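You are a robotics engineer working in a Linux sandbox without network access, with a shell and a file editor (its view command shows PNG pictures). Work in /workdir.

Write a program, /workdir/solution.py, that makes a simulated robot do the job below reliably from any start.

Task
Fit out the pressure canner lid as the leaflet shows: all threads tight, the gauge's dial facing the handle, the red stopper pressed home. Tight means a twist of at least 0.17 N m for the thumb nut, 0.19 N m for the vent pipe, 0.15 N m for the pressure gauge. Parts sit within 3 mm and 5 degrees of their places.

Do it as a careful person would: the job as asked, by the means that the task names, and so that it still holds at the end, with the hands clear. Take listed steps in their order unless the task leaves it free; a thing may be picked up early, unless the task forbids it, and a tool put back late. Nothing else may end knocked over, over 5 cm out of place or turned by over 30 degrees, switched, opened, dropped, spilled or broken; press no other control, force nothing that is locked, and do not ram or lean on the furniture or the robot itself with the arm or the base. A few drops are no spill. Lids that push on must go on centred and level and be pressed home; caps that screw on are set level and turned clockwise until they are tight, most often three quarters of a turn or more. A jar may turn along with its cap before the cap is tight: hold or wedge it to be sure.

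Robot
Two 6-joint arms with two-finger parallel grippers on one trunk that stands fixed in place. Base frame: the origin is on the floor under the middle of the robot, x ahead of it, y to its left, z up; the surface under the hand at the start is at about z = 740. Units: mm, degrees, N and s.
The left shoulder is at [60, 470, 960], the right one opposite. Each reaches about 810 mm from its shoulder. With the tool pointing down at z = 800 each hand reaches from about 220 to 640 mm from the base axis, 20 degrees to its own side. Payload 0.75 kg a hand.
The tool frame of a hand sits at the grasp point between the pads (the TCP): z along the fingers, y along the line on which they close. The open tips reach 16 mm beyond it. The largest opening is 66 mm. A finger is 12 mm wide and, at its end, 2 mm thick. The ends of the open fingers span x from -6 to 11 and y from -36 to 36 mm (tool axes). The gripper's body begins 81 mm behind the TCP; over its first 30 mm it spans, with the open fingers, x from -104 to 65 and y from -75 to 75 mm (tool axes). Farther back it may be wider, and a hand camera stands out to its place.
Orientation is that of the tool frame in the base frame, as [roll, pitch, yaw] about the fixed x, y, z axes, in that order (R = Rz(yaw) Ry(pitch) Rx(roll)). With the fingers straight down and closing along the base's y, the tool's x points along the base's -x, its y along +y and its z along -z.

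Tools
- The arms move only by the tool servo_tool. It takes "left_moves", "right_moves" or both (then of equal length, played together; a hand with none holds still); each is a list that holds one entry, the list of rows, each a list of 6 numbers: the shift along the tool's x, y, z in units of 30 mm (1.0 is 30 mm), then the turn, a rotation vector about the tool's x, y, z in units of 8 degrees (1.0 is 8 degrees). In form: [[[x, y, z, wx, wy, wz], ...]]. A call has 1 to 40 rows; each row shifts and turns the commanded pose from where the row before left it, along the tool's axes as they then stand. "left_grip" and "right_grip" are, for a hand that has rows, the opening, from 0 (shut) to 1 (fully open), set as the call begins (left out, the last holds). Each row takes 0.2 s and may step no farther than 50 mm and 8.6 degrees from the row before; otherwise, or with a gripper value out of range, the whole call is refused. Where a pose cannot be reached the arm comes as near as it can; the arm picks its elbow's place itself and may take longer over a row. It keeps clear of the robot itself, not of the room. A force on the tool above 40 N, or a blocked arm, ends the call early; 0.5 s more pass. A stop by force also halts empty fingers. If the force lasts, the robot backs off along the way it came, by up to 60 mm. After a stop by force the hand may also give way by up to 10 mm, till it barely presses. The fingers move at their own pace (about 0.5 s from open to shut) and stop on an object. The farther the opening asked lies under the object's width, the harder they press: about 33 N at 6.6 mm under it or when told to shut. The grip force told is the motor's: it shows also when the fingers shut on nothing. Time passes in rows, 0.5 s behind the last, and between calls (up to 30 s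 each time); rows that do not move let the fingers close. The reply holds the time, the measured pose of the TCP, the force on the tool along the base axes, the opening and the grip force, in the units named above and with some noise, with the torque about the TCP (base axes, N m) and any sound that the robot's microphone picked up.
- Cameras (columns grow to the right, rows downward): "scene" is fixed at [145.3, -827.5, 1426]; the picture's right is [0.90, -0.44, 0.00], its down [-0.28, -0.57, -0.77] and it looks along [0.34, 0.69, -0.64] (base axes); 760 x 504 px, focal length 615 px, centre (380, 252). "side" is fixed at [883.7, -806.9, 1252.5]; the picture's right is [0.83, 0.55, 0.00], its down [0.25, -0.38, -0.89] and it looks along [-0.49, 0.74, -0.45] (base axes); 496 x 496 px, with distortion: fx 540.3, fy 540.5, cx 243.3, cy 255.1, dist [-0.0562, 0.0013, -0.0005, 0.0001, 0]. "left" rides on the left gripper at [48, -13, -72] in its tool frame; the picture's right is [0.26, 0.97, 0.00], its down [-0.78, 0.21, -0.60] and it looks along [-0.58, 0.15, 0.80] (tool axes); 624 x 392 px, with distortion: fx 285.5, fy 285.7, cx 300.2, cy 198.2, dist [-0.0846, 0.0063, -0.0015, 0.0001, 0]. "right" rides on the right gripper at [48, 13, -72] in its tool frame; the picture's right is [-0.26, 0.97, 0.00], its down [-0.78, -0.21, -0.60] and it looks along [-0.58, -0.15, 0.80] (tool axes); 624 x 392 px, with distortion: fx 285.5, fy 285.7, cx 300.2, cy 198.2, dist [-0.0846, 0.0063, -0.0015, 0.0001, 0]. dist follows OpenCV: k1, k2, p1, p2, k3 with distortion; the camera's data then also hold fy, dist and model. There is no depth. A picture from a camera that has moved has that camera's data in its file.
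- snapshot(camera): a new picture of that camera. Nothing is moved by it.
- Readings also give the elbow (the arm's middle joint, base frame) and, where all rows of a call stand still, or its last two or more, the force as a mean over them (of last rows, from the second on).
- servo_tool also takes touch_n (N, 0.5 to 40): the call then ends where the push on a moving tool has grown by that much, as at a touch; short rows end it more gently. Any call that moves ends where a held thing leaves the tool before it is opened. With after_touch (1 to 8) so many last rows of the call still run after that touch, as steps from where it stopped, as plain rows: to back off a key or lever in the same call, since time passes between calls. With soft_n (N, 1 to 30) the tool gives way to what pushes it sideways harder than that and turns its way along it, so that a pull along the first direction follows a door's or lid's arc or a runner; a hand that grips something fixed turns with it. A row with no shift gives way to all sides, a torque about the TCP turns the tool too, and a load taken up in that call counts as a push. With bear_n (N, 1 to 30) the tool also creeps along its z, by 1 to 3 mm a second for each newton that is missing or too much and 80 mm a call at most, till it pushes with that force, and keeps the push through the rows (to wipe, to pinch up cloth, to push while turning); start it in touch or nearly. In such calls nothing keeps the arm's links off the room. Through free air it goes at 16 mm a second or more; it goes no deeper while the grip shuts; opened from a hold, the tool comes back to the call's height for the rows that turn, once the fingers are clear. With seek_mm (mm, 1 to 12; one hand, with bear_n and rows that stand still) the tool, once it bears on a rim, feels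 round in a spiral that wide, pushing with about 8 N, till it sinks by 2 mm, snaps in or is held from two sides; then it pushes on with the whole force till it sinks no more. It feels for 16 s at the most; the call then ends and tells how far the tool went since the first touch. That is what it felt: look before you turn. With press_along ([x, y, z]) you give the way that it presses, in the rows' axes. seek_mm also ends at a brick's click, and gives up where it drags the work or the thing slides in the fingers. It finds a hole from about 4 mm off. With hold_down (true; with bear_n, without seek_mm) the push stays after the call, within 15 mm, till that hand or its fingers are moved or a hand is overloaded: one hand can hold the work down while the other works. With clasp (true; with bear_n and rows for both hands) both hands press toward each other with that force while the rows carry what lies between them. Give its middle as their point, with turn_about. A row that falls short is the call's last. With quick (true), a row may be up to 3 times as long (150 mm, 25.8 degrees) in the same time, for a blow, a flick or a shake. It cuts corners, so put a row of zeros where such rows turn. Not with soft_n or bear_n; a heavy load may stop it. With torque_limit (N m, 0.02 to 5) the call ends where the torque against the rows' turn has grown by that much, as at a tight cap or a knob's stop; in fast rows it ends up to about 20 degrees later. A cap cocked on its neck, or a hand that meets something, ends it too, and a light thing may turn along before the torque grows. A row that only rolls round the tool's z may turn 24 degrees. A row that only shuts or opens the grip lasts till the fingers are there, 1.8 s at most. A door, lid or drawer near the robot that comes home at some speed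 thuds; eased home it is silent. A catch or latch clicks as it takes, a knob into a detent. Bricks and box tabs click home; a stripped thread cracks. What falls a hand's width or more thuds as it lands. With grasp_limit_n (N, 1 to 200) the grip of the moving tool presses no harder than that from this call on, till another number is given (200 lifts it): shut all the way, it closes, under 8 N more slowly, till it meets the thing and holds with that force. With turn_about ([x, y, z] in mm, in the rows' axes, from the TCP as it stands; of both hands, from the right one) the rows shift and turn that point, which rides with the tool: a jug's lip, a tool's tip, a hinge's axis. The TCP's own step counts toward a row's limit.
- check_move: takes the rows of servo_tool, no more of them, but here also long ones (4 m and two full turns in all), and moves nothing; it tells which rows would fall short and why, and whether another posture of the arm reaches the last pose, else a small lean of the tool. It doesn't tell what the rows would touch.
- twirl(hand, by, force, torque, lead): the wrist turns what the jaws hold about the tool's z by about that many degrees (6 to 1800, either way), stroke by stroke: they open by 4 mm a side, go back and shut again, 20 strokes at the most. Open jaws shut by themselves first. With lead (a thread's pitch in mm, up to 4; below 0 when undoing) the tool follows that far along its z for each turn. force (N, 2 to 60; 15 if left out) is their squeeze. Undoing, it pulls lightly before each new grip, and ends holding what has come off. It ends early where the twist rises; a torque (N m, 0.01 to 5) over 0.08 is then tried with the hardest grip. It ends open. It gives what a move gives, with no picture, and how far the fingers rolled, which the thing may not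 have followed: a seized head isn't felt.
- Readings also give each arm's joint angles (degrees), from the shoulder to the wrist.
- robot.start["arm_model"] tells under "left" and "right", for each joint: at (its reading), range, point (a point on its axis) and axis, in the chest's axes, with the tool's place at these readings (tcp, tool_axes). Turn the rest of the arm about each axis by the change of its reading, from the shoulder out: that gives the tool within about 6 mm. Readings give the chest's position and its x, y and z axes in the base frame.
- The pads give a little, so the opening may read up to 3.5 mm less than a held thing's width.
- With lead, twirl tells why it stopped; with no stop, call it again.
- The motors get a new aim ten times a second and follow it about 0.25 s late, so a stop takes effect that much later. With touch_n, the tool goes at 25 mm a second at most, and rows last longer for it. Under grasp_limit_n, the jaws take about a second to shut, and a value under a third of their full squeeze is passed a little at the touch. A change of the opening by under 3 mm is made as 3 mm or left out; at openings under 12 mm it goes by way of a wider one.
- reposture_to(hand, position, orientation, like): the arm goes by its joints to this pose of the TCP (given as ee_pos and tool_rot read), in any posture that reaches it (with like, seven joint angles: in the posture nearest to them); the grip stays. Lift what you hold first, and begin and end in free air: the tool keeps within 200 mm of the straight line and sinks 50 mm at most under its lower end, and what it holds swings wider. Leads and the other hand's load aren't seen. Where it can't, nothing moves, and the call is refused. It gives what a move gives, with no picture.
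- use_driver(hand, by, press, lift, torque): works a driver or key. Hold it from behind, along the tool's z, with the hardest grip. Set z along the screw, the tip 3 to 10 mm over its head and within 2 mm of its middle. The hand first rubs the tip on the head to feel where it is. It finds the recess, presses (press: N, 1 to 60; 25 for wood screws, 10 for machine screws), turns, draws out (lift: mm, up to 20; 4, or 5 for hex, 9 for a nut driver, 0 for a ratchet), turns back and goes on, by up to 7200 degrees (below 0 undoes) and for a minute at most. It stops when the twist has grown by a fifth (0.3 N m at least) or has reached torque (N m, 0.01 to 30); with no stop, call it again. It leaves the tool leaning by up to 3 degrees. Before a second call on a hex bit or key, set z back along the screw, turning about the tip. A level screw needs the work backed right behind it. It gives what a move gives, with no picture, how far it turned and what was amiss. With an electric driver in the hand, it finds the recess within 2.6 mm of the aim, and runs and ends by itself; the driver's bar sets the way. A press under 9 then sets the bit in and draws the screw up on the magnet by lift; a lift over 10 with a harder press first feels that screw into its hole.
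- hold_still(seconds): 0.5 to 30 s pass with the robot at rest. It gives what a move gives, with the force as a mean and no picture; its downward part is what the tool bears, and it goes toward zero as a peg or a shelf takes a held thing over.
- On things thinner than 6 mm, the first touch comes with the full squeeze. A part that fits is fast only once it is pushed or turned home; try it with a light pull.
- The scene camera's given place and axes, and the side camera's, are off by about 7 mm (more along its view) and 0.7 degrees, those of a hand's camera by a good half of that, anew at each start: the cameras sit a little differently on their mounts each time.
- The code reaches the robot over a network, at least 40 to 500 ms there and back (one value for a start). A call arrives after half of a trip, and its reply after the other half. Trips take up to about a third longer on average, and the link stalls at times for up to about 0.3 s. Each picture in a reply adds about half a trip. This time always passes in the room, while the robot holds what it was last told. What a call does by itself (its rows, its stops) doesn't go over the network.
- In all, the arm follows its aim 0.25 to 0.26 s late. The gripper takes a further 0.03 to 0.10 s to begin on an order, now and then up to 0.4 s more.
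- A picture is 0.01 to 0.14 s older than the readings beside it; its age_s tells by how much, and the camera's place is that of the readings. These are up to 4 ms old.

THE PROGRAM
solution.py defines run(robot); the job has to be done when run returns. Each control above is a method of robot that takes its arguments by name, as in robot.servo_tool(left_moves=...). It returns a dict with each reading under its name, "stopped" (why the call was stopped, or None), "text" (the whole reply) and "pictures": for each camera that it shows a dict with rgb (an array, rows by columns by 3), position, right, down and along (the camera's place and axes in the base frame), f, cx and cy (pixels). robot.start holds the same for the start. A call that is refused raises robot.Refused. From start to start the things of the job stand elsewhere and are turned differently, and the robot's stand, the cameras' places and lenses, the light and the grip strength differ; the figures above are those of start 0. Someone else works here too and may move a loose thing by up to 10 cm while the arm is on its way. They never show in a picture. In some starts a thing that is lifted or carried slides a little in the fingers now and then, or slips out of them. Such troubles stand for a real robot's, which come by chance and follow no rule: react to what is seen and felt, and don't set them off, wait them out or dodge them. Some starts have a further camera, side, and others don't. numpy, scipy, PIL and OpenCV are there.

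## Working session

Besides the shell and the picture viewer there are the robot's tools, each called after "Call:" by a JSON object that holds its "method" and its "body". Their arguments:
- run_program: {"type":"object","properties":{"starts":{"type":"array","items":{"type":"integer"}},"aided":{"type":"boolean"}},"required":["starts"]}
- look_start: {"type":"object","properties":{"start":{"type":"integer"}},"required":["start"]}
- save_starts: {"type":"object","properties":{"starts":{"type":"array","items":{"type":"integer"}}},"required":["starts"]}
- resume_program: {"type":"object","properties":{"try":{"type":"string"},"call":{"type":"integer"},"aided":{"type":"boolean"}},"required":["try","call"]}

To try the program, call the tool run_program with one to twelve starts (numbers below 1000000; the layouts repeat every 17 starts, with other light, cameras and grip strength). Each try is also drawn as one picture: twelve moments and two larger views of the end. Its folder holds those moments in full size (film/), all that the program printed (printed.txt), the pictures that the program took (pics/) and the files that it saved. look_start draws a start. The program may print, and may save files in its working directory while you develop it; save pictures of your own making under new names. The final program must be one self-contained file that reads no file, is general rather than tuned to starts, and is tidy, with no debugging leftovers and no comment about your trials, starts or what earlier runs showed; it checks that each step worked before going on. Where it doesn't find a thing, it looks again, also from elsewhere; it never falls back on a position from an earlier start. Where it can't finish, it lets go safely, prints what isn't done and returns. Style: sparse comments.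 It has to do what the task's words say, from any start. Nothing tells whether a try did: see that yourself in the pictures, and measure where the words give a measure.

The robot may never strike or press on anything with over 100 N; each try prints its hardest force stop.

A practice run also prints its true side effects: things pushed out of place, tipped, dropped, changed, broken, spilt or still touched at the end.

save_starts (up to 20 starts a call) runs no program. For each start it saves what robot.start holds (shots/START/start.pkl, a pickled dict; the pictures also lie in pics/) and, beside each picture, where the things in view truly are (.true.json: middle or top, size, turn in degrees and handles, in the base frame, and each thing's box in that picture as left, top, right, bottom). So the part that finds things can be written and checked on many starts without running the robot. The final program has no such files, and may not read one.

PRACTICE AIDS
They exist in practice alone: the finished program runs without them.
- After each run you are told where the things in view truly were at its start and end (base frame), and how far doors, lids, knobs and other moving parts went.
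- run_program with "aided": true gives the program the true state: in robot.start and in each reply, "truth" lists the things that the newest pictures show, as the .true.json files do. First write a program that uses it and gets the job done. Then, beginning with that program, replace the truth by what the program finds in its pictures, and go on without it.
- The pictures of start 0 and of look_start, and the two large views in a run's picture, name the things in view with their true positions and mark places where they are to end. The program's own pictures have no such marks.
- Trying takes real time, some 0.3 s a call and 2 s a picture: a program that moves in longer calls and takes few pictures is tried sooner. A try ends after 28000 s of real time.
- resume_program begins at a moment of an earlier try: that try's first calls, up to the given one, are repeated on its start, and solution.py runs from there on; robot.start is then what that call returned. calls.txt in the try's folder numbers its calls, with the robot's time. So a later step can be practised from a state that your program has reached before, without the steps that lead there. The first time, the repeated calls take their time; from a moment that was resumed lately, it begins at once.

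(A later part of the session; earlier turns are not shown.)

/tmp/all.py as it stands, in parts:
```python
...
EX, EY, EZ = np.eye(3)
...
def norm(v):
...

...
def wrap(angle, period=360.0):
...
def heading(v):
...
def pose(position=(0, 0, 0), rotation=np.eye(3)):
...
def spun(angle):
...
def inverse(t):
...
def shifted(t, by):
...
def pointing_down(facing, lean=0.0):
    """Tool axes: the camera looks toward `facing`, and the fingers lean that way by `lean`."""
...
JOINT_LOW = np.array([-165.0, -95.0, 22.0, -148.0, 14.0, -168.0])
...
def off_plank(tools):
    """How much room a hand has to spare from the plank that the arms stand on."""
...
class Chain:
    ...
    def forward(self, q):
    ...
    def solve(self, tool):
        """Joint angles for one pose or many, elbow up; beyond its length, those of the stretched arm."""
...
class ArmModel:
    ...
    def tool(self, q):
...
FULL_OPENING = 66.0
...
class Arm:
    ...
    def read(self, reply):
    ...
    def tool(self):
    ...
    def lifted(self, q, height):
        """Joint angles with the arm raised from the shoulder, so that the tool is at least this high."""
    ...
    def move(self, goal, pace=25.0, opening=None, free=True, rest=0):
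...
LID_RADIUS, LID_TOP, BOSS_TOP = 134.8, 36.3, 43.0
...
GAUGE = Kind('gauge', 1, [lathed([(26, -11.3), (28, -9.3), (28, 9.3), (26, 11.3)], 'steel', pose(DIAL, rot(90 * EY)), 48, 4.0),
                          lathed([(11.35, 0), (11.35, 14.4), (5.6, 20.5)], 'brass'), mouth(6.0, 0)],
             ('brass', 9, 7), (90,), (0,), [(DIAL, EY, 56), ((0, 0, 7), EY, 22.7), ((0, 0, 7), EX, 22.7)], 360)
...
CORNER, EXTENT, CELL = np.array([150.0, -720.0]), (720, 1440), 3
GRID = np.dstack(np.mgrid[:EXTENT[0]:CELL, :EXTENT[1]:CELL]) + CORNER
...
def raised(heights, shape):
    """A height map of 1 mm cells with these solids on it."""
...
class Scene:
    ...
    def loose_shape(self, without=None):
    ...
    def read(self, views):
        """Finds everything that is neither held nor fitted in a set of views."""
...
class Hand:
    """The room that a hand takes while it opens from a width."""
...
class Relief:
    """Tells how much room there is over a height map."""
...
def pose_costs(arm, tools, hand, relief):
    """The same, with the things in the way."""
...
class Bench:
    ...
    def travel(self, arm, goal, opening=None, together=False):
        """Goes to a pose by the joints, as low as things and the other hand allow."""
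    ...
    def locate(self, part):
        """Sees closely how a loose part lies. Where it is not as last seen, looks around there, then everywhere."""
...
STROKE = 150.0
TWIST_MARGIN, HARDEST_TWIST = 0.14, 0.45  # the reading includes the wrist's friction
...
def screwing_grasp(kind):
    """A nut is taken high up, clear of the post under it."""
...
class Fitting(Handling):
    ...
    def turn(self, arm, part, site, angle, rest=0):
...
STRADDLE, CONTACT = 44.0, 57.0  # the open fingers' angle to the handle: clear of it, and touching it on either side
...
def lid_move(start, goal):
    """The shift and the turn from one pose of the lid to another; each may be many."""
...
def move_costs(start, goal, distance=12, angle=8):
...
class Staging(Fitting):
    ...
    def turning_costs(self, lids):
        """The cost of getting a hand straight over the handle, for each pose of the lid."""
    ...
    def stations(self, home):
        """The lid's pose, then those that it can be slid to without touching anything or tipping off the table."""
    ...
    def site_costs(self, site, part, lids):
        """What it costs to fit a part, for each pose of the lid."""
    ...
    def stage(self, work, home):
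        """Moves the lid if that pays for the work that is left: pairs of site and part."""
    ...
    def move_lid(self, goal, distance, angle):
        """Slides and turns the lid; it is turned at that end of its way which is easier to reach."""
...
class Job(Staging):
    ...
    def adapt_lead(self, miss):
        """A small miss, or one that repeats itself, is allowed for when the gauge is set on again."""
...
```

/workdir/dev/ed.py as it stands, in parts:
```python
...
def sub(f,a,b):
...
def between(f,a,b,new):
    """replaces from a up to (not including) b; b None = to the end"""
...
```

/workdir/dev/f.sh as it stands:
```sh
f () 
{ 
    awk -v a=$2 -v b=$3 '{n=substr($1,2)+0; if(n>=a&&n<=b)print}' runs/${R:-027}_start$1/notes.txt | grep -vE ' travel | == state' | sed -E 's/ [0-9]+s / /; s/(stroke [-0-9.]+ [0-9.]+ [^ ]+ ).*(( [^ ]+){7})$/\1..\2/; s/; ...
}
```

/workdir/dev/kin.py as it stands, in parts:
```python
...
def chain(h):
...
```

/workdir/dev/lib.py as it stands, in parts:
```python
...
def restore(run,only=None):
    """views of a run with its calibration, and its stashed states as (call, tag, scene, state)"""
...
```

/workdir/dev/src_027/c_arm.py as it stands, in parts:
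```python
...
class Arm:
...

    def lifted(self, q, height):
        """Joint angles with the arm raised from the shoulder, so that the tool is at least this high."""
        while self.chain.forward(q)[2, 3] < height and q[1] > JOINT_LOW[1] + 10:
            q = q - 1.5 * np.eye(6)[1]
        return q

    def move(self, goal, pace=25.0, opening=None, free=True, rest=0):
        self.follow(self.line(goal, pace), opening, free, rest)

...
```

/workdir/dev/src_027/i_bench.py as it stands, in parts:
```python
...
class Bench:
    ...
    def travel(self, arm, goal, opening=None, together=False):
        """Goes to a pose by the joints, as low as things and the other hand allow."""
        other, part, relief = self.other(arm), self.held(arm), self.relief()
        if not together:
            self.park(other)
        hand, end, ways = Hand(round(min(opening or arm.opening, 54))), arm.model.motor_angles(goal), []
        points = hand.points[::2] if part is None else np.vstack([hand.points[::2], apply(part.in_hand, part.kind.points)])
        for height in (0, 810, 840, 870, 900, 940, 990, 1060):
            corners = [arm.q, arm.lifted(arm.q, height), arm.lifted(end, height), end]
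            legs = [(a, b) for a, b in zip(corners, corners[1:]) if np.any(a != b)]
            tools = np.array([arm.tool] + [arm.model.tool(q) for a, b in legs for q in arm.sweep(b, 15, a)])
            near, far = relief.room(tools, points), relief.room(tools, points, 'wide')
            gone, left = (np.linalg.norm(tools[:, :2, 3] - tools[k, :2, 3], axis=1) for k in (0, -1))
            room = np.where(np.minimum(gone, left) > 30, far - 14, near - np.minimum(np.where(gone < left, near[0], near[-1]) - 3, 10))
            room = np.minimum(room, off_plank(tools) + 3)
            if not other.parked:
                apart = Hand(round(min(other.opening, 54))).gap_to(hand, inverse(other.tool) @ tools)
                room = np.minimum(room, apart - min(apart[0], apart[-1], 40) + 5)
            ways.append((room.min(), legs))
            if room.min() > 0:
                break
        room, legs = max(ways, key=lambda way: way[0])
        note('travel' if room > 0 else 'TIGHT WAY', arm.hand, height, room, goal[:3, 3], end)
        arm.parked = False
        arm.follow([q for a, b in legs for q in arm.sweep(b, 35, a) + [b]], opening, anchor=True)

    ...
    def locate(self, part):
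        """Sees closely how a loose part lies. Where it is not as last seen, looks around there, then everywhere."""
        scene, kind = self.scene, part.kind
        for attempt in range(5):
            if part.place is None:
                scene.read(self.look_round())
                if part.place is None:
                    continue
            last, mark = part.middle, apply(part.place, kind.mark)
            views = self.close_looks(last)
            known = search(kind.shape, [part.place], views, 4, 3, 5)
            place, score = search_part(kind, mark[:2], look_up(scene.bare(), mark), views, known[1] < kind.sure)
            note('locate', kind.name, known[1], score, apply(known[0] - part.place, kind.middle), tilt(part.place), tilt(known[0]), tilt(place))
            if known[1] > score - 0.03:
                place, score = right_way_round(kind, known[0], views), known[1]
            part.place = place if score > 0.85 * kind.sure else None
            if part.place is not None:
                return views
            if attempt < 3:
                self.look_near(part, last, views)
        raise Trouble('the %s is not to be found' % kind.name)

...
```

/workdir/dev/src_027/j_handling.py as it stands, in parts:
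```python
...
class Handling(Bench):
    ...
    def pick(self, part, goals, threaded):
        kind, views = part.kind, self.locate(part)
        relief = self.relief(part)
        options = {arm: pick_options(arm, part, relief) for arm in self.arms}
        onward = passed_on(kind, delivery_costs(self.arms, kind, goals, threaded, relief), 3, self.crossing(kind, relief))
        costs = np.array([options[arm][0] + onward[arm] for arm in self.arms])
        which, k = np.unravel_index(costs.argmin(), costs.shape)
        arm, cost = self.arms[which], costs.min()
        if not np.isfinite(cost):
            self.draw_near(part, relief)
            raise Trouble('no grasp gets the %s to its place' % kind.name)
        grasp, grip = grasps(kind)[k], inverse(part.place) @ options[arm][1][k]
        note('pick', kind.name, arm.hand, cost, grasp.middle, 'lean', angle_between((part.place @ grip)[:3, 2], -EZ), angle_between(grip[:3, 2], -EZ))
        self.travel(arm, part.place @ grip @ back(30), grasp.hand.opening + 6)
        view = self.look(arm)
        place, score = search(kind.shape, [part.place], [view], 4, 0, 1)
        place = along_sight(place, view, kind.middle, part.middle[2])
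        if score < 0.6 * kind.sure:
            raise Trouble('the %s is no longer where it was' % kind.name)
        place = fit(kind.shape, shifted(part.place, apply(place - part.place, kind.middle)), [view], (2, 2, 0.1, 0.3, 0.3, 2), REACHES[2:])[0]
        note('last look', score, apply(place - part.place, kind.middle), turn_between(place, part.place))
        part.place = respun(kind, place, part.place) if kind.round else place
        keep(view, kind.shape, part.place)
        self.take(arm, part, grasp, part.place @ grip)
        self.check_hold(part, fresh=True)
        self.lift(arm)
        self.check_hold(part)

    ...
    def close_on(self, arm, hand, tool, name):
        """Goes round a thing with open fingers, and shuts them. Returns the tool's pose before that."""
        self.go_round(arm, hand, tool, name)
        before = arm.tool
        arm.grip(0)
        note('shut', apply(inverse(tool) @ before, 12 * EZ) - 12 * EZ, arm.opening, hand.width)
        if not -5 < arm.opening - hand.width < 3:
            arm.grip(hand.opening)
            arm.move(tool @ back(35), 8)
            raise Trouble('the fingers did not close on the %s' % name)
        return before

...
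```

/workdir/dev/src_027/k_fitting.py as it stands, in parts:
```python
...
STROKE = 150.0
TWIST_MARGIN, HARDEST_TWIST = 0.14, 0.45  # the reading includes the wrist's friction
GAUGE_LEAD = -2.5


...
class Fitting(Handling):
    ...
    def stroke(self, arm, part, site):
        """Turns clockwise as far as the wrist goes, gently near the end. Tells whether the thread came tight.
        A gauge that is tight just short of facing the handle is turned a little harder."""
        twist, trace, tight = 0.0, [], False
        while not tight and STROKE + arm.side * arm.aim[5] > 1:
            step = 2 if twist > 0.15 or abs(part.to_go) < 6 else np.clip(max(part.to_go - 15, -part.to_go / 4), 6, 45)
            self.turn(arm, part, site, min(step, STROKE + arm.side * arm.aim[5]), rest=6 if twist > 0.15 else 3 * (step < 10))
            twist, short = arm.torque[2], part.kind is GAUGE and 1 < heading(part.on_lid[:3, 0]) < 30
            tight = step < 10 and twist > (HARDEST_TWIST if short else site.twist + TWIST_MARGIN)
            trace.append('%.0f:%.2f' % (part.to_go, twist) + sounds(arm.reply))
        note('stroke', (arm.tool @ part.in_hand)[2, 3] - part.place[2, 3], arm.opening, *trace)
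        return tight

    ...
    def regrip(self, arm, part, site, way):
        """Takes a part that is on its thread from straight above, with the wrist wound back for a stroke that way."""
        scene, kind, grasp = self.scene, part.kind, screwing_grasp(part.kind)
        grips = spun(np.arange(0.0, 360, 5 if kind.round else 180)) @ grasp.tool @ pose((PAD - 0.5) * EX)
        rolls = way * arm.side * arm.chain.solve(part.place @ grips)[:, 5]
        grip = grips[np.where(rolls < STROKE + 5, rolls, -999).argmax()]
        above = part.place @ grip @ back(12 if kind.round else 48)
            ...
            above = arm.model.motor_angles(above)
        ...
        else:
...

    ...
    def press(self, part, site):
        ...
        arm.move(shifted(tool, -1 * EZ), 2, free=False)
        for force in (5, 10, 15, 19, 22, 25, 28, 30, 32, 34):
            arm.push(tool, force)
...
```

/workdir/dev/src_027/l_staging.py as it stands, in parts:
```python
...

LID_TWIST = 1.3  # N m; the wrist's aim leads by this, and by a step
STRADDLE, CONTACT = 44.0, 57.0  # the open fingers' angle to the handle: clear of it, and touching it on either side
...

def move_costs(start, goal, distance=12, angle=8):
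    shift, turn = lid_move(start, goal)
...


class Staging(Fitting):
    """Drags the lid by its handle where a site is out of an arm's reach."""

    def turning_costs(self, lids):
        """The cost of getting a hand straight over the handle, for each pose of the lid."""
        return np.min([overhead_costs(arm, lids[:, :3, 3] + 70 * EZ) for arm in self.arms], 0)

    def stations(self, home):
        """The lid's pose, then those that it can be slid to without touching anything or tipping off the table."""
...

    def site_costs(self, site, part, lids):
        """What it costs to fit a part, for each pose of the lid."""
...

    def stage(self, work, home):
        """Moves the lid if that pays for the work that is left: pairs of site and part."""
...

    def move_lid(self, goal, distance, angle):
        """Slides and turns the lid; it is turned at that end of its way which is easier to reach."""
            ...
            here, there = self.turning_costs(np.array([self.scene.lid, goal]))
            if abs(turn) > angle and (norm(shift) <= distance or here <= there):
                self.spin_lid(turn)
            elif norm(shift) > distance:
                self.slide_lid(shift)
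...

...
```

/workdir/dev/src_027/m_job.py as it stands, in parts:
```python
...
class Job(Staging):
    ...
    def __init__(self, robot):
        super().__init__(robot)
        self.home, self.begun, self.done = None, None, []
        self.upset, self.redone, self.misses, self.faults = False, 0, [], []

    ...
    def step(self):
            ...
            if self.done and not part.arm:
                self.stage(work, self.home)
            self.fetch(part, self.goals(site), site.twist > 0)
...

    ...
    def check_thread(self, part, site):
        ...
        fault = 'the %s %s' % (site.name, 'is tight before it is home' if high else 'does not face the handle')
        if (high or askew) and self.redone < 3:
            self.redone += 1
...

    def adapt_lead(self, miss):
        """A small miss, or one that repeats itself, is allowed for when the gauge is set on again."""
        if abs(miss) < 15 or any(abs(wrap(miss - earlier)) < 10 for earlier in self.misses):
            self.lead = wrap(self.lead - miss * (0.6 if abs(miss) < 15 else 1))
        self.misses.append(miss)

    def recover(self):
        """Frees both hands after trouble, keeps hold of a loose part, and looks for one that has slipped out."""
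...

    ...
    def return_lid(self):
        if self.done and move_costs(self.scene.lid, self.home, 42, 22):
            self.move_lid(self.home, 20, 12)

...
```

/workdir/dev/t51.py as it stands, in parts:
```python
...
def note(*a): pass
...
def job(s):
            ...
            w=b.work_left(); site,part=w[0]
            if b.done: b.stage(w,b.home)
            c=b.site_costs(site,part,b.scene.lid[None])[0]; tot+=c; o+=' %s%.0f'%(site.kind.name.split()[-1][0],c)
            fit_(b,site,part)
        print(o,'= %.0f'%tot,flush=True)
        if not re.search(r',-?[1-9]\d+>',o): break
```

```bash
cd /workdir; . dev/f.sh; f 10 1190 1300 200; cat > dev/t53.py <<'E'
exec(open('/workdir/dev/t51.py').read().split("if __name__")[0])
V,L,mod,S=restore('027_10',only=lambda n:False)
b=job(10); n,tag,sc,st=S[-1]; b.scene=sc; print(n,tag,sc.lid[:3,3],heading(sc.lid[:3,0]),st['home'][:3,3],heading(st['home'][:3,0]))
for a in b.arms: a.model.values=mod[a.hand].values
hand=Hand(FULL_OPENING); bare=Relief(sc.ground)
for dx in (0,-10,-20,-30):
  lid=shifted(sc.lid,dx*EX); turn=lid_move(lid,st['home'])[1]; way=np.sign(turn)
  print(dx,'turning cost',b.turning_costs(lid[None]),turn)
  angles = way * np.linspace(STRADDLE, CONTACT + abs(turn), 4 + int(abs(turn) / 10))
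  for arm in b.arms:
    for side in (0,180):
        g=lid@spun(angles + side) @ pose((LID_TOP + 34) * EZ, pointing_down(90)) @ pose(-2.3 * EX)
        print('  ',arm.hand,side,pose_costs(arm,g,hand,bare), arm.chain.solve(g[0]).round())
E
python3 dev/t53.py; grep -n "def strain" -A22 src/*.py; grep -n "JOINT_LOW\b.*=\|JOINT_HIGH.*=" src/*.py
```

```text
#1191 lid 0.62 [0.5 -0.7 0.3] 0.28
#1191 EXAMINE second weight ring 1.11 [-0.5 -0.2 0.4] 0.22 30.85
#1197 lid 0.60 [0.0 0.5 0.4] 0.04
#1197 TROUBLE the lid cannot be moved
#1212 lid 0.64 [-0.9 -0.5 0.4] 0.01
#1212 TROUBLE the lid cannot be moved
#1224 lid 0.58 [1.0 0.6 -0.8] 0.04
#1224 TROUBLE the lid cannot be moved
1191 done second weight ring [455.83  -1.08 740.26] 116.34047853053417 [488.82  -3.78 741.58] 174.88518108819522
0 turning cost [inf] 58.544702557661054
   left 0 [inf inf inf inf inf inf inf inf inf] [ 50.  74.  11.  -0.  95. -60.]
   left 180 [inf inf inf inf inf inf inf inf inf] [ 50.  74.  11.  -0.  95. 120.]
   right 0 [inf inf inf inf inf inf inf inf inf] [ 50.  74.  11.   0.  95. 159.]
   right 180 [inf inf inf inf inf inf inf inf inf] [ 50.  74.  11.   0.  95. -20.]
-10 turning cost [inf] 58.544702557661054
   left 0 [inf inf inf inf inf inf inf inf inf] [ 51.  74.  11.  -0.  95. -59.]
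   left 180 [inf inf inf inf inf inf inf inf inf] [ 50.  74.  11.  -0.  95. 121.]
   right 0 [inf inf inf inf inf inf inf inf inf] [ 50.  74.  11.   0.  95. 160.]
   right 180 [inf inf inf inf inf inf inf inf inf] [ 51.  74.  11.   0.  95. -20.]
-20 turning cost [inf] 58.544702557661054
   left 0 [inf inf inf inf inf inf inf inf inf] [ 52.  74.  11.  -0.  95. -58.]
   left 180 [inf inf inf inf inf inf inf inf inf] [ 51.  69.  21.  -0.  90. 122.]
   right 0 [inf inf inf inf inf inf inf inf inf] [ 51.  67.  26.   0.  87. 161.]
   right 180 [inf inf inf inf inf inf inf inf inf] [ 51.  71.  16.   0.  92. -19.]
-30 turning cost [3.52] 58.544702557661054
   left 0 [inf inf inf inf inf inf inf inf inf] [ 52.  66.  27.  -0.  87. -57.]
   left 180 [3.9  3.72 3.58 4.04 5.57  inf  inf  inf 5.79] [ 52.  64.  30.  -0.  85. 122.]
   right 0 [4.34 2.99 2.68 2.77 2.88 3.01 3.17 3.34 3.53] [ 52.  63.  33.   0.  84. 162.]
   right 180 [ inf  inf  inf 4.63 4.41 4.19 3.96 3.75 3.54] [ 52.  65.  28.   0.  86. -18.]
src/b_calib.py:34:    def strain(self, tools):
src/b_calib.py-35-        """For each pose: 0 well within the arm's range, more near its ends, infinite beyond."""
src/b_calib.py-36-        q = self.chain.solve(shifted(tools, -self.values[18:])) - self.values[:6]
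src/b_calib.py-37-        room = np.minimum(q - JOINT_LOW, JOINT_HIGH - q) / [20, 8, 35, 30, 15, 25]
src/b_calib.py-38-        room = np.concatenate([room, off_plank(tools)[..., None] / 20], -1)
src/b_calib.py-39-        return np.where(room.min(-1) < 0, np.inf, ((1 - room).clip(0) ** 2).sum(-1))
src/b_calib.py-40-
src/b_calib.py-41-    def camera_slopes(self, q):
src/b_calib.py-42-        """The camera's pose, and how it turns (rad) and shifts with each of the values."""
src/b_calib.py-43-        tool, points, axes = self.chain.frames(self.true_angles(q))
src/b_calib.py-44-        camera = tool @ self.mount()
src/b_calib.py-45-        joints = np.radians(np.vstack([axes.T, np.cross(axes, camera[:3, 3] - points).T]))
src/b_calib.py-46-        none = np.zeros((3, 3))
src/b_calib.py-47-        mount = np.block([[none, np.radians(tool[:3, :3]), none], [tool[:3, :3], none, np.eye(3)]])
src/b_calib.py-48-        return shifted(camera, self.values[18:]), np.hstack([joints, joints * self.chain.gravity(q), mount])
src/b_calib.py-49-
src/b_calib.py-50-
src/b_calib.py-51-class View:
src/b_calib.py-52-    """One picture of a hand's camera, with the readings that belong to it."""
src/b_calib.py-53-
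src/b_calib.py-54-    def __init__(self, picture, model, opening):
src/b_calib.py-55-        self.rgb, self.model, self.opening = np.asarray(picture['rgb']), model, opening
src/b_calib.py-56-        axes = Rotation.from_matrix(np.column_stack([picture[k] for k in ('right', 'down', 'along')])).as_matrix()
src/a_base.py:132:JOINT_LOW = np.array([-165.0, -95.0, 22.0, -148.0, 14.0, -168.0])
src/a_base.py:133:JOINT_HIGH = np.array([165.0, 68.0, 152.0, 148.0, 122.0, 168.0])
src/c_arm.py:134:        if path[:, 2].min() < JOINT_LOW[2] - 8 or np.abs(np.diff(path, axis=0)).max(initial=0) > 60:
```

```bash
cd /workdir; cat dev/ed.py; cat > /tmp/p1.py <<'E'
exec(open('/workdir/dev/ed.py').read())
between('l_','    def stations(self, home):','    def site_costs','''    def stations(self):
        """The lid's pose, then those that it can be slid to without touching anything or tipping off the table."""
        scene, home = self.scene, self.home
        heights = raised(scene.ground, scene.loose_shape())[::CELL, ::CELL]
        under = np.linalg.norm(GRID - scene.lid[:2, 3], axis=2) < LID_RADIUS
        room = CELL * ndimage.distance_transform_edt(under | (heights < heights.min() + 3))
        inland = CELL * ndimage.distance_transform_edt(np.maximum.accumulate(scene.table, 0))
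        lids, shifts = [scene.lid], list(itertools.product(range(0, -121, -30), range(-40, 41, 20), [0]))
        for spot in np.vstack([scene.lid[:3, 3], home[:3, 3] + shifts]):
            cells = tuple(np.rint((np.linspace(scene.lid[:2, 3], spot[:2], 12) - CORNER) / CELL).astype(int).T)
            clear, edge = room[cells], inland[cells]
            if clear.min() > min(LID_RADIUS + 10, clear[0] - 2) and edge[-1] > min(100, edge[0] - 1):
                lids.append(pose(spot, scene.lid[:3, :3]))
                turns = np.arange(0.0, 360 if self.turning_costs(lids[-1][None])[0] < TURNABLE else 1, 30)
                lids.extend(pose(spot, home[:3, :3]) @ spun(turns))
        return np.array(lids)

''')
between('l_','    def stage(self, work, home):','    def move_lid','''    def stage(self, work):
        """Moves the lid if that pays for the work that is left, pairs of site and part, and for ending near its home."""
        lids = self.stations()
        moves, fixed = 1.2 * move_costs(lids[:, None], lids), self.turning_costs(lids) > TURNABLE
        moves[fixed[:, None] & fixed & (np.abs(lid_move(lids[:, None], lids)[1]) > LID_ANGLE)] = np.inf
        moves[0, 1:] = np.where(moves[0, 1:] > 0, moves[0, 1:], np.inf)
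        costs, ahead = [self.site_costs(site, part, lids) for site, part in work if part.place is not None], 0
        for cost in reversed(costs + [3 * move_costs(lids, self.home, 36, 18)]):
            here, moves = ahead + cost, 0.97 * moves  # a lighter lid moves more easily
            ahead, best = (moves + here).min(1), (moves[0] + here).argmin()
        note('stage', len(lids), here[0], here[best], (lids[best] - self.home)[:2, 3], heading((inverse(self.home) @ lids[best])[:3, 0]))
        if best:
            with contextlib.suppress(OutOfReach):
                self.move_lid(lids[best])

''')
sub('l_','def move_lid(self, goal, distance, angle):','def move_lid(self, goal):')
sub('l_','if abs(turn) > angle and (norm(shift) <= distance or here <= there):','if abs(turn) > LID_ANGLE and (norm(shift) <= LID_DISTANCE or here <= there):')
sub('l_','elif norm(shift) > distance:','elif norm(shift) > LID_DISTANCE:')
sub('l_','def move_costs(start, goal, distance=12, angle=8):','def move_costs(start, goal, distance=LID_DISTANCE, angle=LID_ANGLE):')
sub('l_','LID_TWIST = 1.3','LID_DISTANCE, LID_ANGLE = 12.0, 8.0  # near enough to a pose that is aimed at\nTURNABLE = 4.0\nLID_TWIST = 1.3')
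sub('l_','''is out of an arm's reach."""
''','''is out of an arm's reach."""

    home = None
''')
sub('m_','self.home, self.begun, self.done = None, None, []','self.begun, self.done = None, []')
sub('m_','self.stage(work, self.home)','self.stage(work)')
sub('m_','self.move_lid(self.home, 20, 12)','self.stage([])')
between('m_','    def adapt_lead','    def recover','''    def adapt_lead(self, miss):
        """A thread that catches late turns too far by chance. Any other miss is allowed for at the next try."""
        if 0 < miss < 15 or any(abs(wrap(miss - earlier)) < 5 for earlier in self.misses):
            self.lead = wrap(self.lead - miss + GAUGE_LEAD)
        self.misses.append(miss)

''')
sub('m_','self.redone < 3','self.redone < 4')
sub('k_','''TWIST_MARGIN, HARDEST_TWIST = 0.14, 0.45  # the reading includes the wrist's friction
GAUGE_LEAD = -2.5
''','''WRIST_FRICTION, TWIST_DOUBT, HARDEST_TWIST = 0.06, 0.11, 0.45  # N m, as the readings have them
GAUGE_LEAD = -1.0


def sure_twist(readings):
    """The twist that has been reached beyond doubt, from the means of the latest readings."""
    counts = np.arange(1, len(readings) + 1)
    return (np.cumsum(readings[::-1]) / counts - TWIST_DOUBT / np.sqrt(counts)).max() - WRIST_FRICTION
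''')
between('k_','        twist, trace, tight = 0.0','            trace.append(\'%.0f','''        twists, trace, tight = [0.0], [], False
        while not tight and STROKE + arm.side * arm.aim[5] > 1:
            firm = max(twists[-2:]) > 0.15
            step = 2 if firm or abs(part.to_go) < 6 else np.clip(max(part.to_go - 15, -part.to_go / 4), 6, 45)
            self.turn(arm, part, site, min(step, STROKE + arm.side * arm.aim[5]), rest=6 if firm else 3 * (step < 10))
            twists.append(arm.torque[2])
            short = part.kind is GAUGE and 1.5 < heading(part.on_lid[:3, 0]) < 30
            tight = step < 10 and (twists[-1] > HARDEST_TWIST or not short and sure_twist(twists) > site.twist)
''')
sub('k_',"(part.to_go, twist) + sounds","(part.to_go, twists[-1]) + sounds")
sub('k_','for force in (5, 10, 15, 19, 22, 25, 28, 30, 32, 34):','for force in (5, 10, 15, 19, 22, 25, 28, 30, 32, 34)[:3 + 2 * len(self.pressed)]:')
E
python3 /tmp/p1.py; sed -i 's/b.stage(w,b.home)/b.stage(w)/' dev/t51.py; sed -i "s/        print(o,'= %.0f'%tot,flush=True)/        b.return_lid(); print(o,'= %.0f'%tot,flush=True)/" dev/t51.py; python3 dev/lint.py | grep -v long | head; (python3 dev/t51.py 0 1 2 3 4 5 6 7 > /tmp/a.txt 2>&1 & python3 dev/t51.py 8 9 10 11 12 13 14 15 16 > /tmp/b.txt 2>&1; wait); cat /tmp/a.txt /tmp/b.txt | cut -c1-200
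```

```text
import re
def sub(f,a,b):
    f='/workdir/src/'+[x for x in __import__('os').listdir('/workdir/src') if x.startswith(f)][0]
    s=open(f).read(); assert s.count(a)==1,(f,s.count(a),a); open(f,'w').write(s.replace(a,b))
def between(f,a,b,new):
    """replaces from a up to (not including) b; b None = to the end"""
    f='/workdir/src/'+[x for x in __import__('os').listdir('/workdir/src') if x.startswith(f)][0]
    s=open(f).read(); assert s.count(a)==1,(f,s.count(a),a); i=s.index(a); j=len(s) if b is None else s.index(b,i+1); open(f,'w').write(s[:i]+new+s[j:])
unused globals ['run']
unused methods []
unread attrs {'wide', 'lastreply'}
unknown attrs {'SPREAD'}
unused in stash {'robots', 'replies'}
unused in run {'REC'}
unused in pick {'views'}
unused in regrip {'scene'}
 0 lid  506 -107    3  h10 <-30,-20,0> n5 <-90,-20,0> n8 <-90,20,0> w1 w5 p8 g16 s2 <-30,0,0> r0 r0 r0 = 54
 1 lid  404  -89   -2  h2 <-30,0,0> n7 n3 w0 <-30,0,120> w0 p8 g8 <-30,0,0> s1 r0 r0 r1 = 29
 2 lid  451   -9    0  h1 <-30,0,0> n2 <-30,0,150> n4 w0 w3 p8 g7 <-30,0,0> s0 r0 r1 r1 = 27
 3 lid  525   -2    4  h2 <-90,20,0> n1 <-90,20,-90> n0 w0 <-90,20,60> w0 p8 g7 <-90,20,0> s0 r1 r1 r1 <-30,0,0> = 22
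 4 lid  448   46    3  h0 <-90,0,0> n0 n3 w0 w0 p9 g7 s0 r0 r1 r1 <-30,0,0> = 22
 5 lid  456  -49  -82  h16 <-90,40,0> n0 <-90,40,120> n0 w0 w0 p8 g9 s1 <-30,0,120> r1 r0 r0 <-30,0,0> = 35
 6 lid  490   -3    4  h9 <-90,40,120> n5 n2 w0 w1 p8 g8 <-90,40,0> s0 <-30,0,0> r0 r0 r1 = 35
 7 lid  406   19    0  h0 <-90,0,0> n1 n3 w0 w0 p8 g7 s7 r0 r0 <-30,0,0> r1 = 28
 8 lid  522  -12    1  h5 <-120,0,0> n4 <-120,0,150> n0 w0 w2 p8 g7 <-120,0,0> s0 r0 r0 r1 <-30,0,0> = 28
 9 lid  469  -55    0  h3 <-90,20,0> n7 n6 w0 <-90,20,60> w0 p8 g8 <-90,20,0> s1 <-30,0,0> r0 r0 r1 = 32
10 lid  489   -3  175  h9 <-90,20,-60> n0 n2 w0 w1 p8 <-90,20,0> g7 s0 r1 r1 r2 <-30,0,0> = 30
11 lid  523  -97    0  h10 <-120,20,0> n5 n7 w0 w3 p8 g16 s2 <-30,0,0> r0 r0 r0 = 53
12 lid  453   -4   -1  h1 <-90,40,0> n0 n8 w0 w0 p9 g8 s0 <-30,0,0> r1 r0 r1 = 29
13 lid  398   61    1  h0 <-90,-20,0> n0 n1 w0 w0 p8 g7 s0 r0 r0 r1 <-30,0,0> = 19
14 lid  490   -1    1  h2 <-60,20,0> n3 <-60,20,-90> n0 w0 <-60,20,60> w0 p8 g8 <-60,20,0> s0 <-30,0,0> r0 r1 r1 = 24
15 lid  450   83   -3  h0 <-30,0,90> n0 n1 w0 w0 p9 g7 s1 r0 r1 r1 <-30,0,0> = 22
16 lid  515   -3   -5  h5 <-90,20,0> n0 <-90,20,150> n1 w0 w2 p9 g7 <-90,20,0> s0 r1 r1 r1 <-30,0,0> = 27
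```

```bash
cd /workdir; . dev/f.sh; f 10 70 115 200; echo; f 2 385 420 200 ; grep -E '^#39[0-9] .*(travel|TIGHT)' runs/027_start2/notes.txt | cut -c1-200; echo; f 2 985 1030 160 | cut -c1-160
```

```text
#80 calibrated 278 0.29 0.79
#80 find lid 0.71
#80 found handle 1.29 [695.6 306.6 764.4] 6.78
#80 found gauge 1.24 [420.4 -315.6 762.4] 90.00
#80 found weight ring 1.50 [474.8 -389.8 756.6] 0.00
#80 found weight ring 1.46 [351.9 -332.7 756.7] 0.00
#80 found regulator 1.36 [489.5 -264.2 775.1] 0.00
#80 found thumb nut 1.41 [358.4 267.2 757.8] 0.00
#80 found thumb nut 1.39 [405.2 173.1 758.7] 0.00
#80 found washer 1.80 [476.0 244.9 760.8] 0.00
#80 found washer 1.80 [476.9 304.9 760.5] 0.00
#80 found stopper 1.73 [474.5 354.9 759.9] 0.00
#80 found vent pipe 1.07 [541.7 375.3 761.6] 105.00
#80 STEP handle
#86 locate handle 1.31 1.33 [-0.1 -0.4 1.3] 6.78 6.45 5.96
#86 pick handle left 8.68 (0, 30, 27.5) lean 28.07 34.09
#89 last look 1.11 [-0.4 -0.1 -0.0] 0.23
#93 shut [-0.3 -1.1 0.4] 24.10 21
#95 TROUBLE the fingers did not close on the handle
#101 STEP handle
#107 locate handle 1.27 1.28 [1.1 -0.4 -0.3] 6.38 6.35 6.27
#107 pick handle left 9.26 (0, 30, 27.5) lean 28.38 34.09
#110 last look 1.13 [0.3 -0.0 -0.0] 0.14
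#113 shut [0.4 0.3 -0.4] 23.80 21
#114 hold handle fresh 0.48 [-20.2 -0.3 34.7] [-0.5 -0.1 -0.3] [-0.1 0.3 0.7] 23.80

#388 lid 0.65 [-2.5 0.7 0.2] 1.29
#396 locate thumb nut 1.33 1.32 [0.4 0.1 0.7] 31.63 30.87 31.04
#396 pick thumb nut left 5.33 (0, 0, 8) lean 30.87 0.00
#396 TIGHT WAY left 1060 -6.68 [274.9 192.0 791.7] [68.5 18.8 132.9 -65.8 30.8 94.4]
#397 TROUBLE a pose is out of reach
#404 STEP second thumb nut
#404 stage 146 31.64 31.64 [-32.0 0.6] 148.60
#410 locate thumb nut 1.16 1.20 [-0.3 -0.2 0.0] 30.87 28.69 28.44
#410 pick thumb nut left 4.39 (0, 0, 8) lean 28.44 0.00
#410 TIGHT WAY left 1060 -6.40 [277.8 191.0 790.0] [67.2 19.4 130.6 -58.5 31.3 104.3]
#413 last look 1.29 [0.0 0.3 -0.0] 0.09
#416 shut [0.3 -0.1 -0.2] 23.90 24.40
#417 hold thumb nut fresh 1.27 [1.3 0.2 10.7] [0.0 0.2 0.0] [0.1 0.5 -0.0] 23.90
#419 hold thumb nut  1.40 [1.2 0.1 10.6] [-0.1 -0.0 -0.1] [0.2 0.1 0.0] 23.90
#419 direct left 0.75 0.72
#390 671s travel left 0 25.00 [275.7 175.3 807.5] [64.0 22.4 114.9 -25.2 49.2 121.1]
#393 675s travel left 0 17.80 [308.9 214.7 807.5] [36.6 18.5 121.8 25.4 40.9 -103.3]
#396 682s TIGHT WAY left 1060 -6.68 [274.9 192.0 791.7] [68.5 18.8 132.9 -65.8 30.8 94.4]

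#985   spun 13.42 4.89 0.00 [-0.5 -0.7 0.9] 0.51 [-0.8 -2.0 -0.3 0.1 -0.3 3.2]
#986   spun 13.43 0.00 3.00 [-0.4 -0.7 0.9] 1.76 [-1.3 -0.2 -0.7 0.4 -0.3 10.3]
#987   spun 19.36 5.94 0.06 [7.0 -2.4 1.2] 0.90 [-0.8 0.2 -1.7 0.4 0.8 5.5]
#988   spun 23.83 4.47 0.00 [6.0 -2.4 1.5] 1.14 [-0.8 -2.3 0.3 0.3 -0.2 7.1]
#989   spun 28.82 4.98 0.00 [2.7 -2.3 1.7] 1.02 [-0.9 -1.8 -0.7 -0.1 0.4 6.5]
#990   spun 33.12 4.30 0.00 [0.6 -0.2 1.6] 1.13 [-1.2 -0.1 -1.2 -0.2 0.5 6.9]
#991   spun 35.91 2.79 0.21 [1.0 -0.2 1.7] 1.43 [-1.2 -0.0 -1.3 0.2 0.3 8.3]
#992   spun 36.02 0.11 3.09 [1.1 0.1 1.4] 1.73 [-1.2 -0.4 -0.1 0.1 0.3 11.0]
#993   spun 40.58 4.56 1.54 [2.1 2.8 1.9] 0.98 [-1.3 -0.2 -0.8 -0.1 0.3 6.5]
#994   spun 46.57 5.99 0.00 [4.2 -3.4 2.0] 1.00 [-0.8 -2.0 -0.1 0.1 0.0 5.6]
#995   spun 51.08 4.51 0.00 [2.6 -2.0 2.2] 1.05 [-1.0 0.2 -1.6 0.1 0.7 6.8]
#996   spun 51.42 0.34 2.66 [2.7 -1.6 2.1] 1.74 [-1.0 -0.5 -0.2 0.1 -0.3 11.0]
#997   spun 56.74 5.32 0.35 [6.3 -2.7 2.4] 1.10 [-0.8 0.2 -1.6 0.2 0.5 6.2]
#998   spun 60.88 4.14 0.00 [6.5 -5.0 2.3] 1.36 [-0.6 -1.8 -0.5 0.3 0.0 7.6]
#999   spun 65.89 5.01 0.00 [5.0 -2.7 2.4] 0.99 [-0.8 -0.2 -0.7 0.3 0.3 6.4]
#1000   spun 65.89 0.00 3.00 [5.1 -2.7 2.4] 1.96 [-0.8 -0.2 -0.1 0.3 0.2 11.5]
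#1001 !! stopped in row 1 (right hand): the arm was blocked (hand on something outside) 
#1001 TROUBLE stopped in row 1 (right hand): the arm was blocked (hand on something outside)
#1013 lid 0.59 [6.1 -2.4 0.2] 0.62
#1013 STEP stopper
#1013 stage 146 11.03 2.64 [-29.6 4.5] -0.00
#1019 lid 0.61 [0.0 -0.0 -0.0] 0.02
#1019 drag right -1.65 1.00 0.00
#1022 lid 0.61 [-0.6 -0.4 -0.5] 0.23
#1027   spun 2.95 2.95 0.05 [-0.6 0.3 1.3] 0.00 [-0.1 -1.1 -0.9 -0.0 0.2 0.4]
#1028   spun 8.74 5.79 0.00 [2.6 -1.8 -0.9] 0.03 [-0.2 -0.6 -0.3 -0.1 -0.1 0.2]
#1029   spun 12.92 4.19 0.00 [1.5 0.4 -0.1] 0.59 [-0.8 -2.2 -0.8 -0.1 0.5 3.9]
#1030   spun 16.33 3.41 0.00 [1.6 -0.9 -0.1] 1.16 [-1.2 -0.4 -0.8 0.3 0.3 7.0]
```

```bash
cd /workdir; cat src/a_base.py; sed -n 1,50p src/b_calib.py; grep -hE 'TIGHT' runs/02[357]_start*/notes.txt | cut -c1-150
```

```text
"""Fits out a pressure canner lid with two arms. Lengths in mm, angles in degrees."""
import contextlib
import copy
import functools
import itertools

import cv2
import numpy as np
from scipy import ndimage, sparse
from scipy.spatial import ConvexHull
from scipy.spatial.transform import Rotation

HANDS = ('left', 'right')
EX, EY, EZ = np.eye(3)
TABLE_Z, BOARD_Z = 740.0, 750.0


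class Trouble(Exception):
    """A step did not work."""


# ---------------------------------------------------------------- geometry

def unit(v):
    v = np.asarray(v, float)
    return v / np.maximum(np.linalg.norm(v, axis=-1, keepdims=True), 1e-12)


def norm(v):
    return float(np.linalg.norm(v))


def cross(a, b):
    return np.array([a[1] * b[2] - a[2] * b[1], a[2] * b[0] - a[0] * b[2], a[0] * b[1] - a[1] * b[0]])


def skew(v):
    s = np.zeros(v.shape[:-1] + (3, 3))
    s[..., 2, 1], s[..., 0, 2], s[..., 1, 0] = v[..., 0], v[..., 1], v[..., 2]
    return s - np.swapaxes(s, -1, -2)


def rot(vector):
    vector = np.radians(np.asarray(vector, float))
    if vector.ndim == 1:
        return cv2.Rodrigues(vector)[0]
    return Rotation.from_rotvec(vector.reshape(-1, 3)).as_matrix().reshape(*vector.shape, 3)


def rotvec(matrix):
    return Rotation.from_matrix(matrix).as_rotvec(degrees=True)


def wrap(angle, period=360.0):
    return (angle + period / 2) % period - period / 2


def heading(v):
    return float(np.degrees(np.arctan2(v[1], v[0])))


def bearing(angle):
    return np.array([np.cos(np.radians(angle)), np.sin(np.radians(angle)), 0.0])


def angle_between(a, b):
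    return float(np.degrees(np.arccos(np.clip(unit(a) @ unit(b), -1, 1))))


def pose(position=(0, 0, 0), rotation=np.eye(3)):
    t = np.zeros(np.broadcast_shapes(np.shape(position)[:-1], np.shape(rotation)[:-2]) + (4, 4))
    t[..., :3, :3], t[..., :3, 3], t[..., 3, 3] = rotation, position, 1
    return t


def spun(angle):
    return pose(rotation=rot(np.multiply.outer(angle, EZ)))


def inverse(t):
    return np.linalg.inv(t)


def apply(t, points):
    """Points carried by one pose, or by each of many."""
    shift = t[:3, 3] if t.ndim == 2 else t[..., None, :3, 3]
    return np.asarray(points, float) @ np.swapaxes(t[..., :3, :3], -1, -2) + shift


def shifted(t, by):
    return pose(by) @ t


def turned(t, vector, about):
    return pose(about, rot(vector)) @ pose(-np.asarray(about, float)) @ t


def blend(a, b, share):
    turn = rotvec(b[:3, :3] @ a[:3, :3].T)
    return pose(a[:3, 3] + share * (b[:3, 3] - a[:3, 3]), rot(share * turn) @ a[:3, :3])


def upright(t):
    return pose(t[:3, 3]) @ spun(heading(t[:3, 0]))


def tilt(t):
    return angle_between(t[:3, 2], EZ)


def turn_between(a, b):
    return norm(rotvec(a[:3, :3] @ b[:3, :3].T))


def frame_along(z, x=EX):
    """A rotation with this z axis and its x axis as near to x as can be."""
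    z = unit(z)
    y = cross(z, x)
    y = unit(y if norm(y) > 1e-6 else cross(z, EY))
    return np.column_stack([cross(y, z), y, z])


def pointing_down(facing, lean=0.0):
    """Tool axes: the camera looks toward `facing`, and the fingers lean that way by `lean`."""
    return rot(facing * EZ) @ rot(-lean * EY) @ np.diag([-1.0, 1.0, -1.0])


# ---------------------------------------------------------------- kinematics

UPPER_ARM = np.array([59.55, 0.0, 300.0])
FOREARM, HAND_LENGTH = 300.0, 199.7
JOINT_LOW = np.array([-165.0, -95.0, 22.0, -148.0, 14.0, -168.0])
JOINT_HIGH = np.array([165.0, 68.0, 152.0, 148.0, 122.0, 168.0])
PLANK_EDGE = np.array([198.0, 851.0])
KNUCKLES = np.array([(x, side * y, z) for side in (1, -1) for x, y, z in
                     [(-93, 10, -113), (-3, 64, -85), (44, 0, -83), (7, 17, -6), (-3, 41, -48), (5, 29, -159)]])


def off_plank(tools):
    """How much room a hand has to spare from the plank that the arms stand on."""
    return np.linalg.norm((apply(tools, KNUCKLES)[..., ::2] - PLANK_EDGE).clip(0), axis=-1).min(-1) - 12


class Chain:
    """The six joints of one arm."""

    def __init__(self, hand):
        self.side = 1.0 if hand == 'left' else -1.0
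        self.shoulder = np.array([60.0, 470.0 * self.side, 960.0])
        roll = -self.side * EZ
        self.axes = np.array([roll, EY, EY, roll, EY, roll])
        self.links = np.array([0 * EZ, UPPER_ARM, 0 * EZ, FOREARM * EZ, 0 * EZ, HAND_LENGTH * EZ])

    def frames(self, q):
        """The tool's pose, and a point and the axis of each joint."""
        r, p, points, axes = np.eye(3), self.shoulder, [], []
        for angle, axis, link in zip(q, self.axes, self.links):
            points.append(p)
            axes.append(r @ axis)
            r = r @ rot(angle * axis)
            p = p + r @ link
        return pose(p, r), np.array(points), np.array(axes)

    def forward(self, q):
        return self.frames(q)[0]

    def solve(self, tool):
        """Joint angles for one pose or many, elbow up; beyond its length, those of the stretched arm."""
        x, y, z = np.moveaxis(tool[..., :3, 3] - HAND_LENGTH * tool[..., :3, 2] - self.shoulder, -1, 0)
        upper, offset = norm(UPPER_ARM), np.arctan2(UPPER_ARM[0], UPPER_ARM[2])
        cosine = np.clip((x * x + y * y + z * z - upper ** 2 - FOREARM ** 2) / (2 * upper * FOREARM), -1, 1)
        bend = np.arccos(cosine)
        lift = np.arctan2(np.hypot(x, y), z) - np.arctan2(FOREARM * np.sin(bend), upper + FOREARM * cosine)
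        waist, shoulder, elbow = np.degrees([np.arctan2(y, x), lift - offset, bend + offset])
        r = rot(np.multiply.outer(-shoulder - elbow, EY)) @ rot(np.multiply.outer(-waist, EZ)) @ tool[..., :3, :3]
        forearm, pitch, roll = np.degrees([np.arctan2(r[..., 1, 2], r[..., 0, 2]), np.arccos(r[..., 2, 2].clip(-1, 1)),
                                           np.arctan2(r[..., 2, 1], -r[..., 2, 0])])
        return np.stack([-self.side * waist, shoulder, elbow, -self.side * forearm, pitch, -self.side * roll], -1)

    def gravity(self, q):
        """The joints' torques (N m) under the arm's own weight, roughly."""
        tool, points, axes = self.frames(q)
        masses = [(0.8, (points[1] + points[2]) / 2, 1), (0.8, (points[2] + points[4]) / 2, 2),
                  (0.9, points[4] + 75 * tool[:3, 2], 5)]
        return np.array([sum(cross(c - points[j], -9.8e-3 * m * EZ) @ axes[j] for m, c, last in masses if j <= last)
                         for j in range(6)])


# ---------------------------------------------------------------- cameras and calibration

CAMERA_MOUNT = {'left': pose([48.35, -12.85, -72.3], rot([-31.17, -23.98, 72.40])),
                'right': pose([48.35, 12.85, -72.3], rot([-25.68, -33.38, 100.87]))}


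class ArmModel:
    """Where an arm's tool and camera truly are, given its motor readings."""

    # joint offsets, joint sag per N m, shift and turn of the camera on its mount, shift of the shoulder
    SPREAD = np.array([1.5, 1, 1, 3, 3, 3, 1e-3, 0.02, 0.03, 0.1, 0.2, 1e-3, 5, 5, 5, 0.45, 0.45, 0.45, 2, 2, 2])

    def __init__(self, hand):
        self.hand, self.chain, self.values = hand, Chain(hand), np.zeros(len(self.SPREAD))
        self.camera_offset, self.grey = np.zeros(3), np.zeros(3)

    def true_angles(self, q):
        return q + self.values[:6] + self.values[6:12] * self.chain.gravity(q)

    def tool(self, q):
        return shifted(self.chain.forward(self.true_angles(q)), self.values[18:])

    def mount(self):
        nominal = CAMERA_MOUNT[self.hand]
        return pose(nominal[:3, 3] + self.values[12:15], rot(self.values[15:18]) @ nominal[:3, :3])

    def motor_angles(self, tool):
        """The readings at which the tool is truly at this pose."""
        q = self.chain.solve(shifted(tool, -self.values[18:]))
        return q - self.values[:6] - self.values[6:12] * self.chain.gravity(q)

    def strain(self, tools):
        """For each pose: 0 well within the arm's range, more near its ends, infinite beyond."""
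        q = self.chain.solve(shifted(tools, -self.values[18:])) - self.values[:6]
        room = np.minimum(q - JOINT_LOW, JOINT_HIGH - q) / [20, 8, 35, 30, 15, 25]
        room = np.concatenate([room, off_plank(tools)[..., None] / 20], -1)
        return np.where(room.min(-1) < 0, np.inf, ((1 - room).clip(0) ** 2).sum(-1))

    def camera_slopes(self, q):
        """The camera's pose, and how it turns (rad) and shifts with each of the values."""
        tool, points, axes = self.chain.frames(self.true_angles(q))
        camera = tool @ self.mount()
        joints = np.radians(np.vstack([axes.T, np.cross(axes, camera[:3, 3] - points).T]))
        none = np.zeros((3, 3))
        mount = np.block([[none, np.radians(tool[:3, :3]), none], [tool[:3, :3], none, np.eye(3)]])
        return shifted(camera, self.values[18:]), np.hstack([joints, joints * self.chain.gravity(q), mount])


#1314 2148s TIGHT WAY right 1060 -7.48 [426.0 -97.2 846.7] [45.7 40.5 69.2 0.2 69.8 81.1]
#368 621s TIGHT WAY left 1060 -3.07 [374.8 69.7 821.6] [53.5 40.7 74.4 -4.4 67.7 -51.9]
#390 657s TIGHT WAY left 1060 -5.27 [376.7 74.2 821.1] [51.8 39.4 76.9 -0.8 65.2 124.8]
#540 873s TIGHT WAY left 1060 -5.52 [377.1 74.8 821.4] [51.7 39.0 77.6 -0.6 64.3 124.6]
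#606 968s TIGHT WAY left 1060 -0.25 [374.4 69.6 821.6] [53.6 40.9 74.0 -4.3 68.2 -51.9]
#651 1034s TIGHT WAY left 1060 -3.76 [375.8 73.6 821.8] [53.0 40.1 75.5 -3.9 67.1 127.3]
#869 1350s TIGHT WAY left 1060 -9.10 [377.2 73.2 821.3] [51.9 39.2 77.3 -1.1 64.3 125.0]
#1104 1672s TIGHT WAY left 1060 -0.16 [374.4 69.3 821.6] [53.6 40.7 74.2 -4.4 67.9 -51.8]
#1264 1892s TIGHT WAY left 1060 -3.97 [374.7 69.0 821.6] [53.4 40.9 74.0 -4.0 68.0 -52.2]
#1308 1954s TIGHT WAY left 1060 -4.76 [376.0 74.0 821.4] [51.9 39.4 76.8 -1.0 65.4 125.0]
#1330 1983s TIGHT WAY left 1060 -2.09 [376.1 74.5 821.2] [52.0 39.4 76.9 -1.3 65.4 125.2]
#1354 2014s TIGHT WAY left 1060 -4.24 [376.3 73.8 821.5] [51.9 39.5 76.7 -1.0 65.4 125.0]
#1404 2084s TIGHT WAY left 1060 -4.90 [376.2 74.1 821.4] [51.7 39.3 77.0 -0.5 65.1 124.6]
#1427 2116s TIGHT WAY left 1060 -3.90 [376.3 74.7 821.3] [51.8 39.2 77.2 -0.7 64.9 124.7]
#2061 3142s TIGHT WAY left 1060 -1.93 [250.0 450.0 1030.0] [5.1 -31.7 124.5 1.3 87.9 3.8]
#396 682s TIGHT WAY left 1060 -6.68 [274.9 192.0 791.7] [68.5 18.8 132.9 -65.8 30.8 94.4]
#410 711s TIGHT WAY left 1060 -6.40 [277.8 191.0 790.0] [67.2 19.4 130.6 -58.5 31.3 104.3]
#334 585s TIGHT WAY left 1060 -8.37 [276.3 158.4 785.3] [70.3 23.8 124.7 -59.2 38.4 91.1]
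```

```bash
cd /workdir; cat > /tmp/p2.py <<'E'
exec(open('/workdir/dev/ed.py').read())
sub('i_','''        for height in (0, 810, 840, 870, 900, 940, 990, 1060):
            corners = [arm.q, arm.lifted(arm.q, height), arm.lifted(end, height), end]
''','''        for stretch, height in itertools.product((0, 18), (0, 810, 840, 870, 900, 940, 990, 1060)):
            corners = [arm.q, arm.lifted(arm.q, height, stretch), arm.lifted(end, height, stretch), end]
''')
sub('i_','ways.append((room.min(), legs))','ways.append((room.min() - len(ways) / 10, legs))')
sub('i_',"note('travel' if room > 0 else 'TIGHT WAY', arm.hand, height, room,","note('travel' if len(ways) < 16 else 'TIGHT WAY', arm.hand, int(np.argmax([w[0] for w in ways])), room,")
between('c_','    def lifted(self','    def move(self','''    def lifted(self, q, height, stretch=0.0):
        """Joint angles with the elbow stretched a little, and the arm raised so that the tool is at least this high."""
        q = q - stretch * (q[2] > 90) * np.array([0, -0.4, 1, 0, -0.6, 0])
        while self.chain.forward(q)[2, 3] < height and q[1] > JOINT_LOW[1] + 10:
            q = q - 1.5 * np.eye(6)[1]
        return q

''')
sub('l_','LID_TWIST = 1.3 ','LID_TWIST = 1.15 ')
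sub('j_','if not -5 < arm.opening - hand.width < 3:','if not -5 < arm.opening - hand.width < 4:')
sub('j_','''        kind, views = part.kind, self.locate(part)
        relief = self.relief(part)
''','''        self.locate(part)
        kind, relief = part.kind, self.relief(part)
''')
sub('i_','''            if part.place is not None:
                return views
''','''            if part.place is not None:
                return
''')
sub('k_','scene, kind, grasp = self.scene, part.kind, screwing_grasp(part.kind)','kind, grasp = part.kind, screwing_grasp(part.kind)')
E
python3 /tmp/p2.py; cat > dev/t54.py <<'E'
exec(open('/workdir/dev/t51.py').read().split("if __name__")[0])
V,L,mod,S=restore('027_2',only=lambda n:False)
b=job(2); n,tag,sc,st=[s for s in S if s[0]<396][-1]; b.scene=sc; print(n,tag)
def note(*a): print(*a)
for a in b.arms: a.model.values=mod[a.hand].values; a.parked=True
arm=b.arms[0]; arm.follow=lambda path,*a,**k: print(len(path),np.array([off_plank(arm.model.tool(q)) for q in path]).round())
for q0,q1 in [([36.6,18.5,121.8,25.4,40.9,-103.3],[68.5,18.8,132.9,-65.8,30.8,94.4]),([64,22.4,114.9,-25.2,49.2,121.1],[68.5,18.8,132.9,-65.8,30.8,94.4]),([36.6,18.5,121.8,25.4,40.9,-103.3],[70.3,23.8,124.7,-59.2,38.4,91.1])]:
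    arm.q=np.array(q0); t=time.time(); b.travel(arm,arm.model.tool(np.array(q1)),42); print(time.time()-t)
E
python3 dev/t54.py
```

```text
322 done first thumb nut
TIGHT WAY left 0 -6.511987649760101 [275.13 192.02 791.72] [ 68.5  18.8 132.9 -65.8  30.8  94.4]
16 [ 55.  45.  36.  28.  20.  13.   8.   5.   4.   3.   3.   2.   1.  -2. -10. -10.]
0.2808985710144043
TIGHT WAY left 0 -6.511987649760101 [275.13 192.02 791.72] [ 68.5  18.8 132.9 -65.8  30.8  94.4]
11 [ 17.  13.   9.   5.   2.  -1.  -3.  -5.  -7. -10. -10.]
0.24419069290161133
TIGHT WAY left 1 -0.40875136385282074 [284.56 171.32 789.73] [ 70.3  23.8 124.7 -59.2  38.4  91.1]
20 [71. 71. 62. 54. 46. 39. 33. 26. 21. 17. 14. 13. 13. 14. 15. 13.  6.  6. -3. -3.]
0.27971482276916504
```

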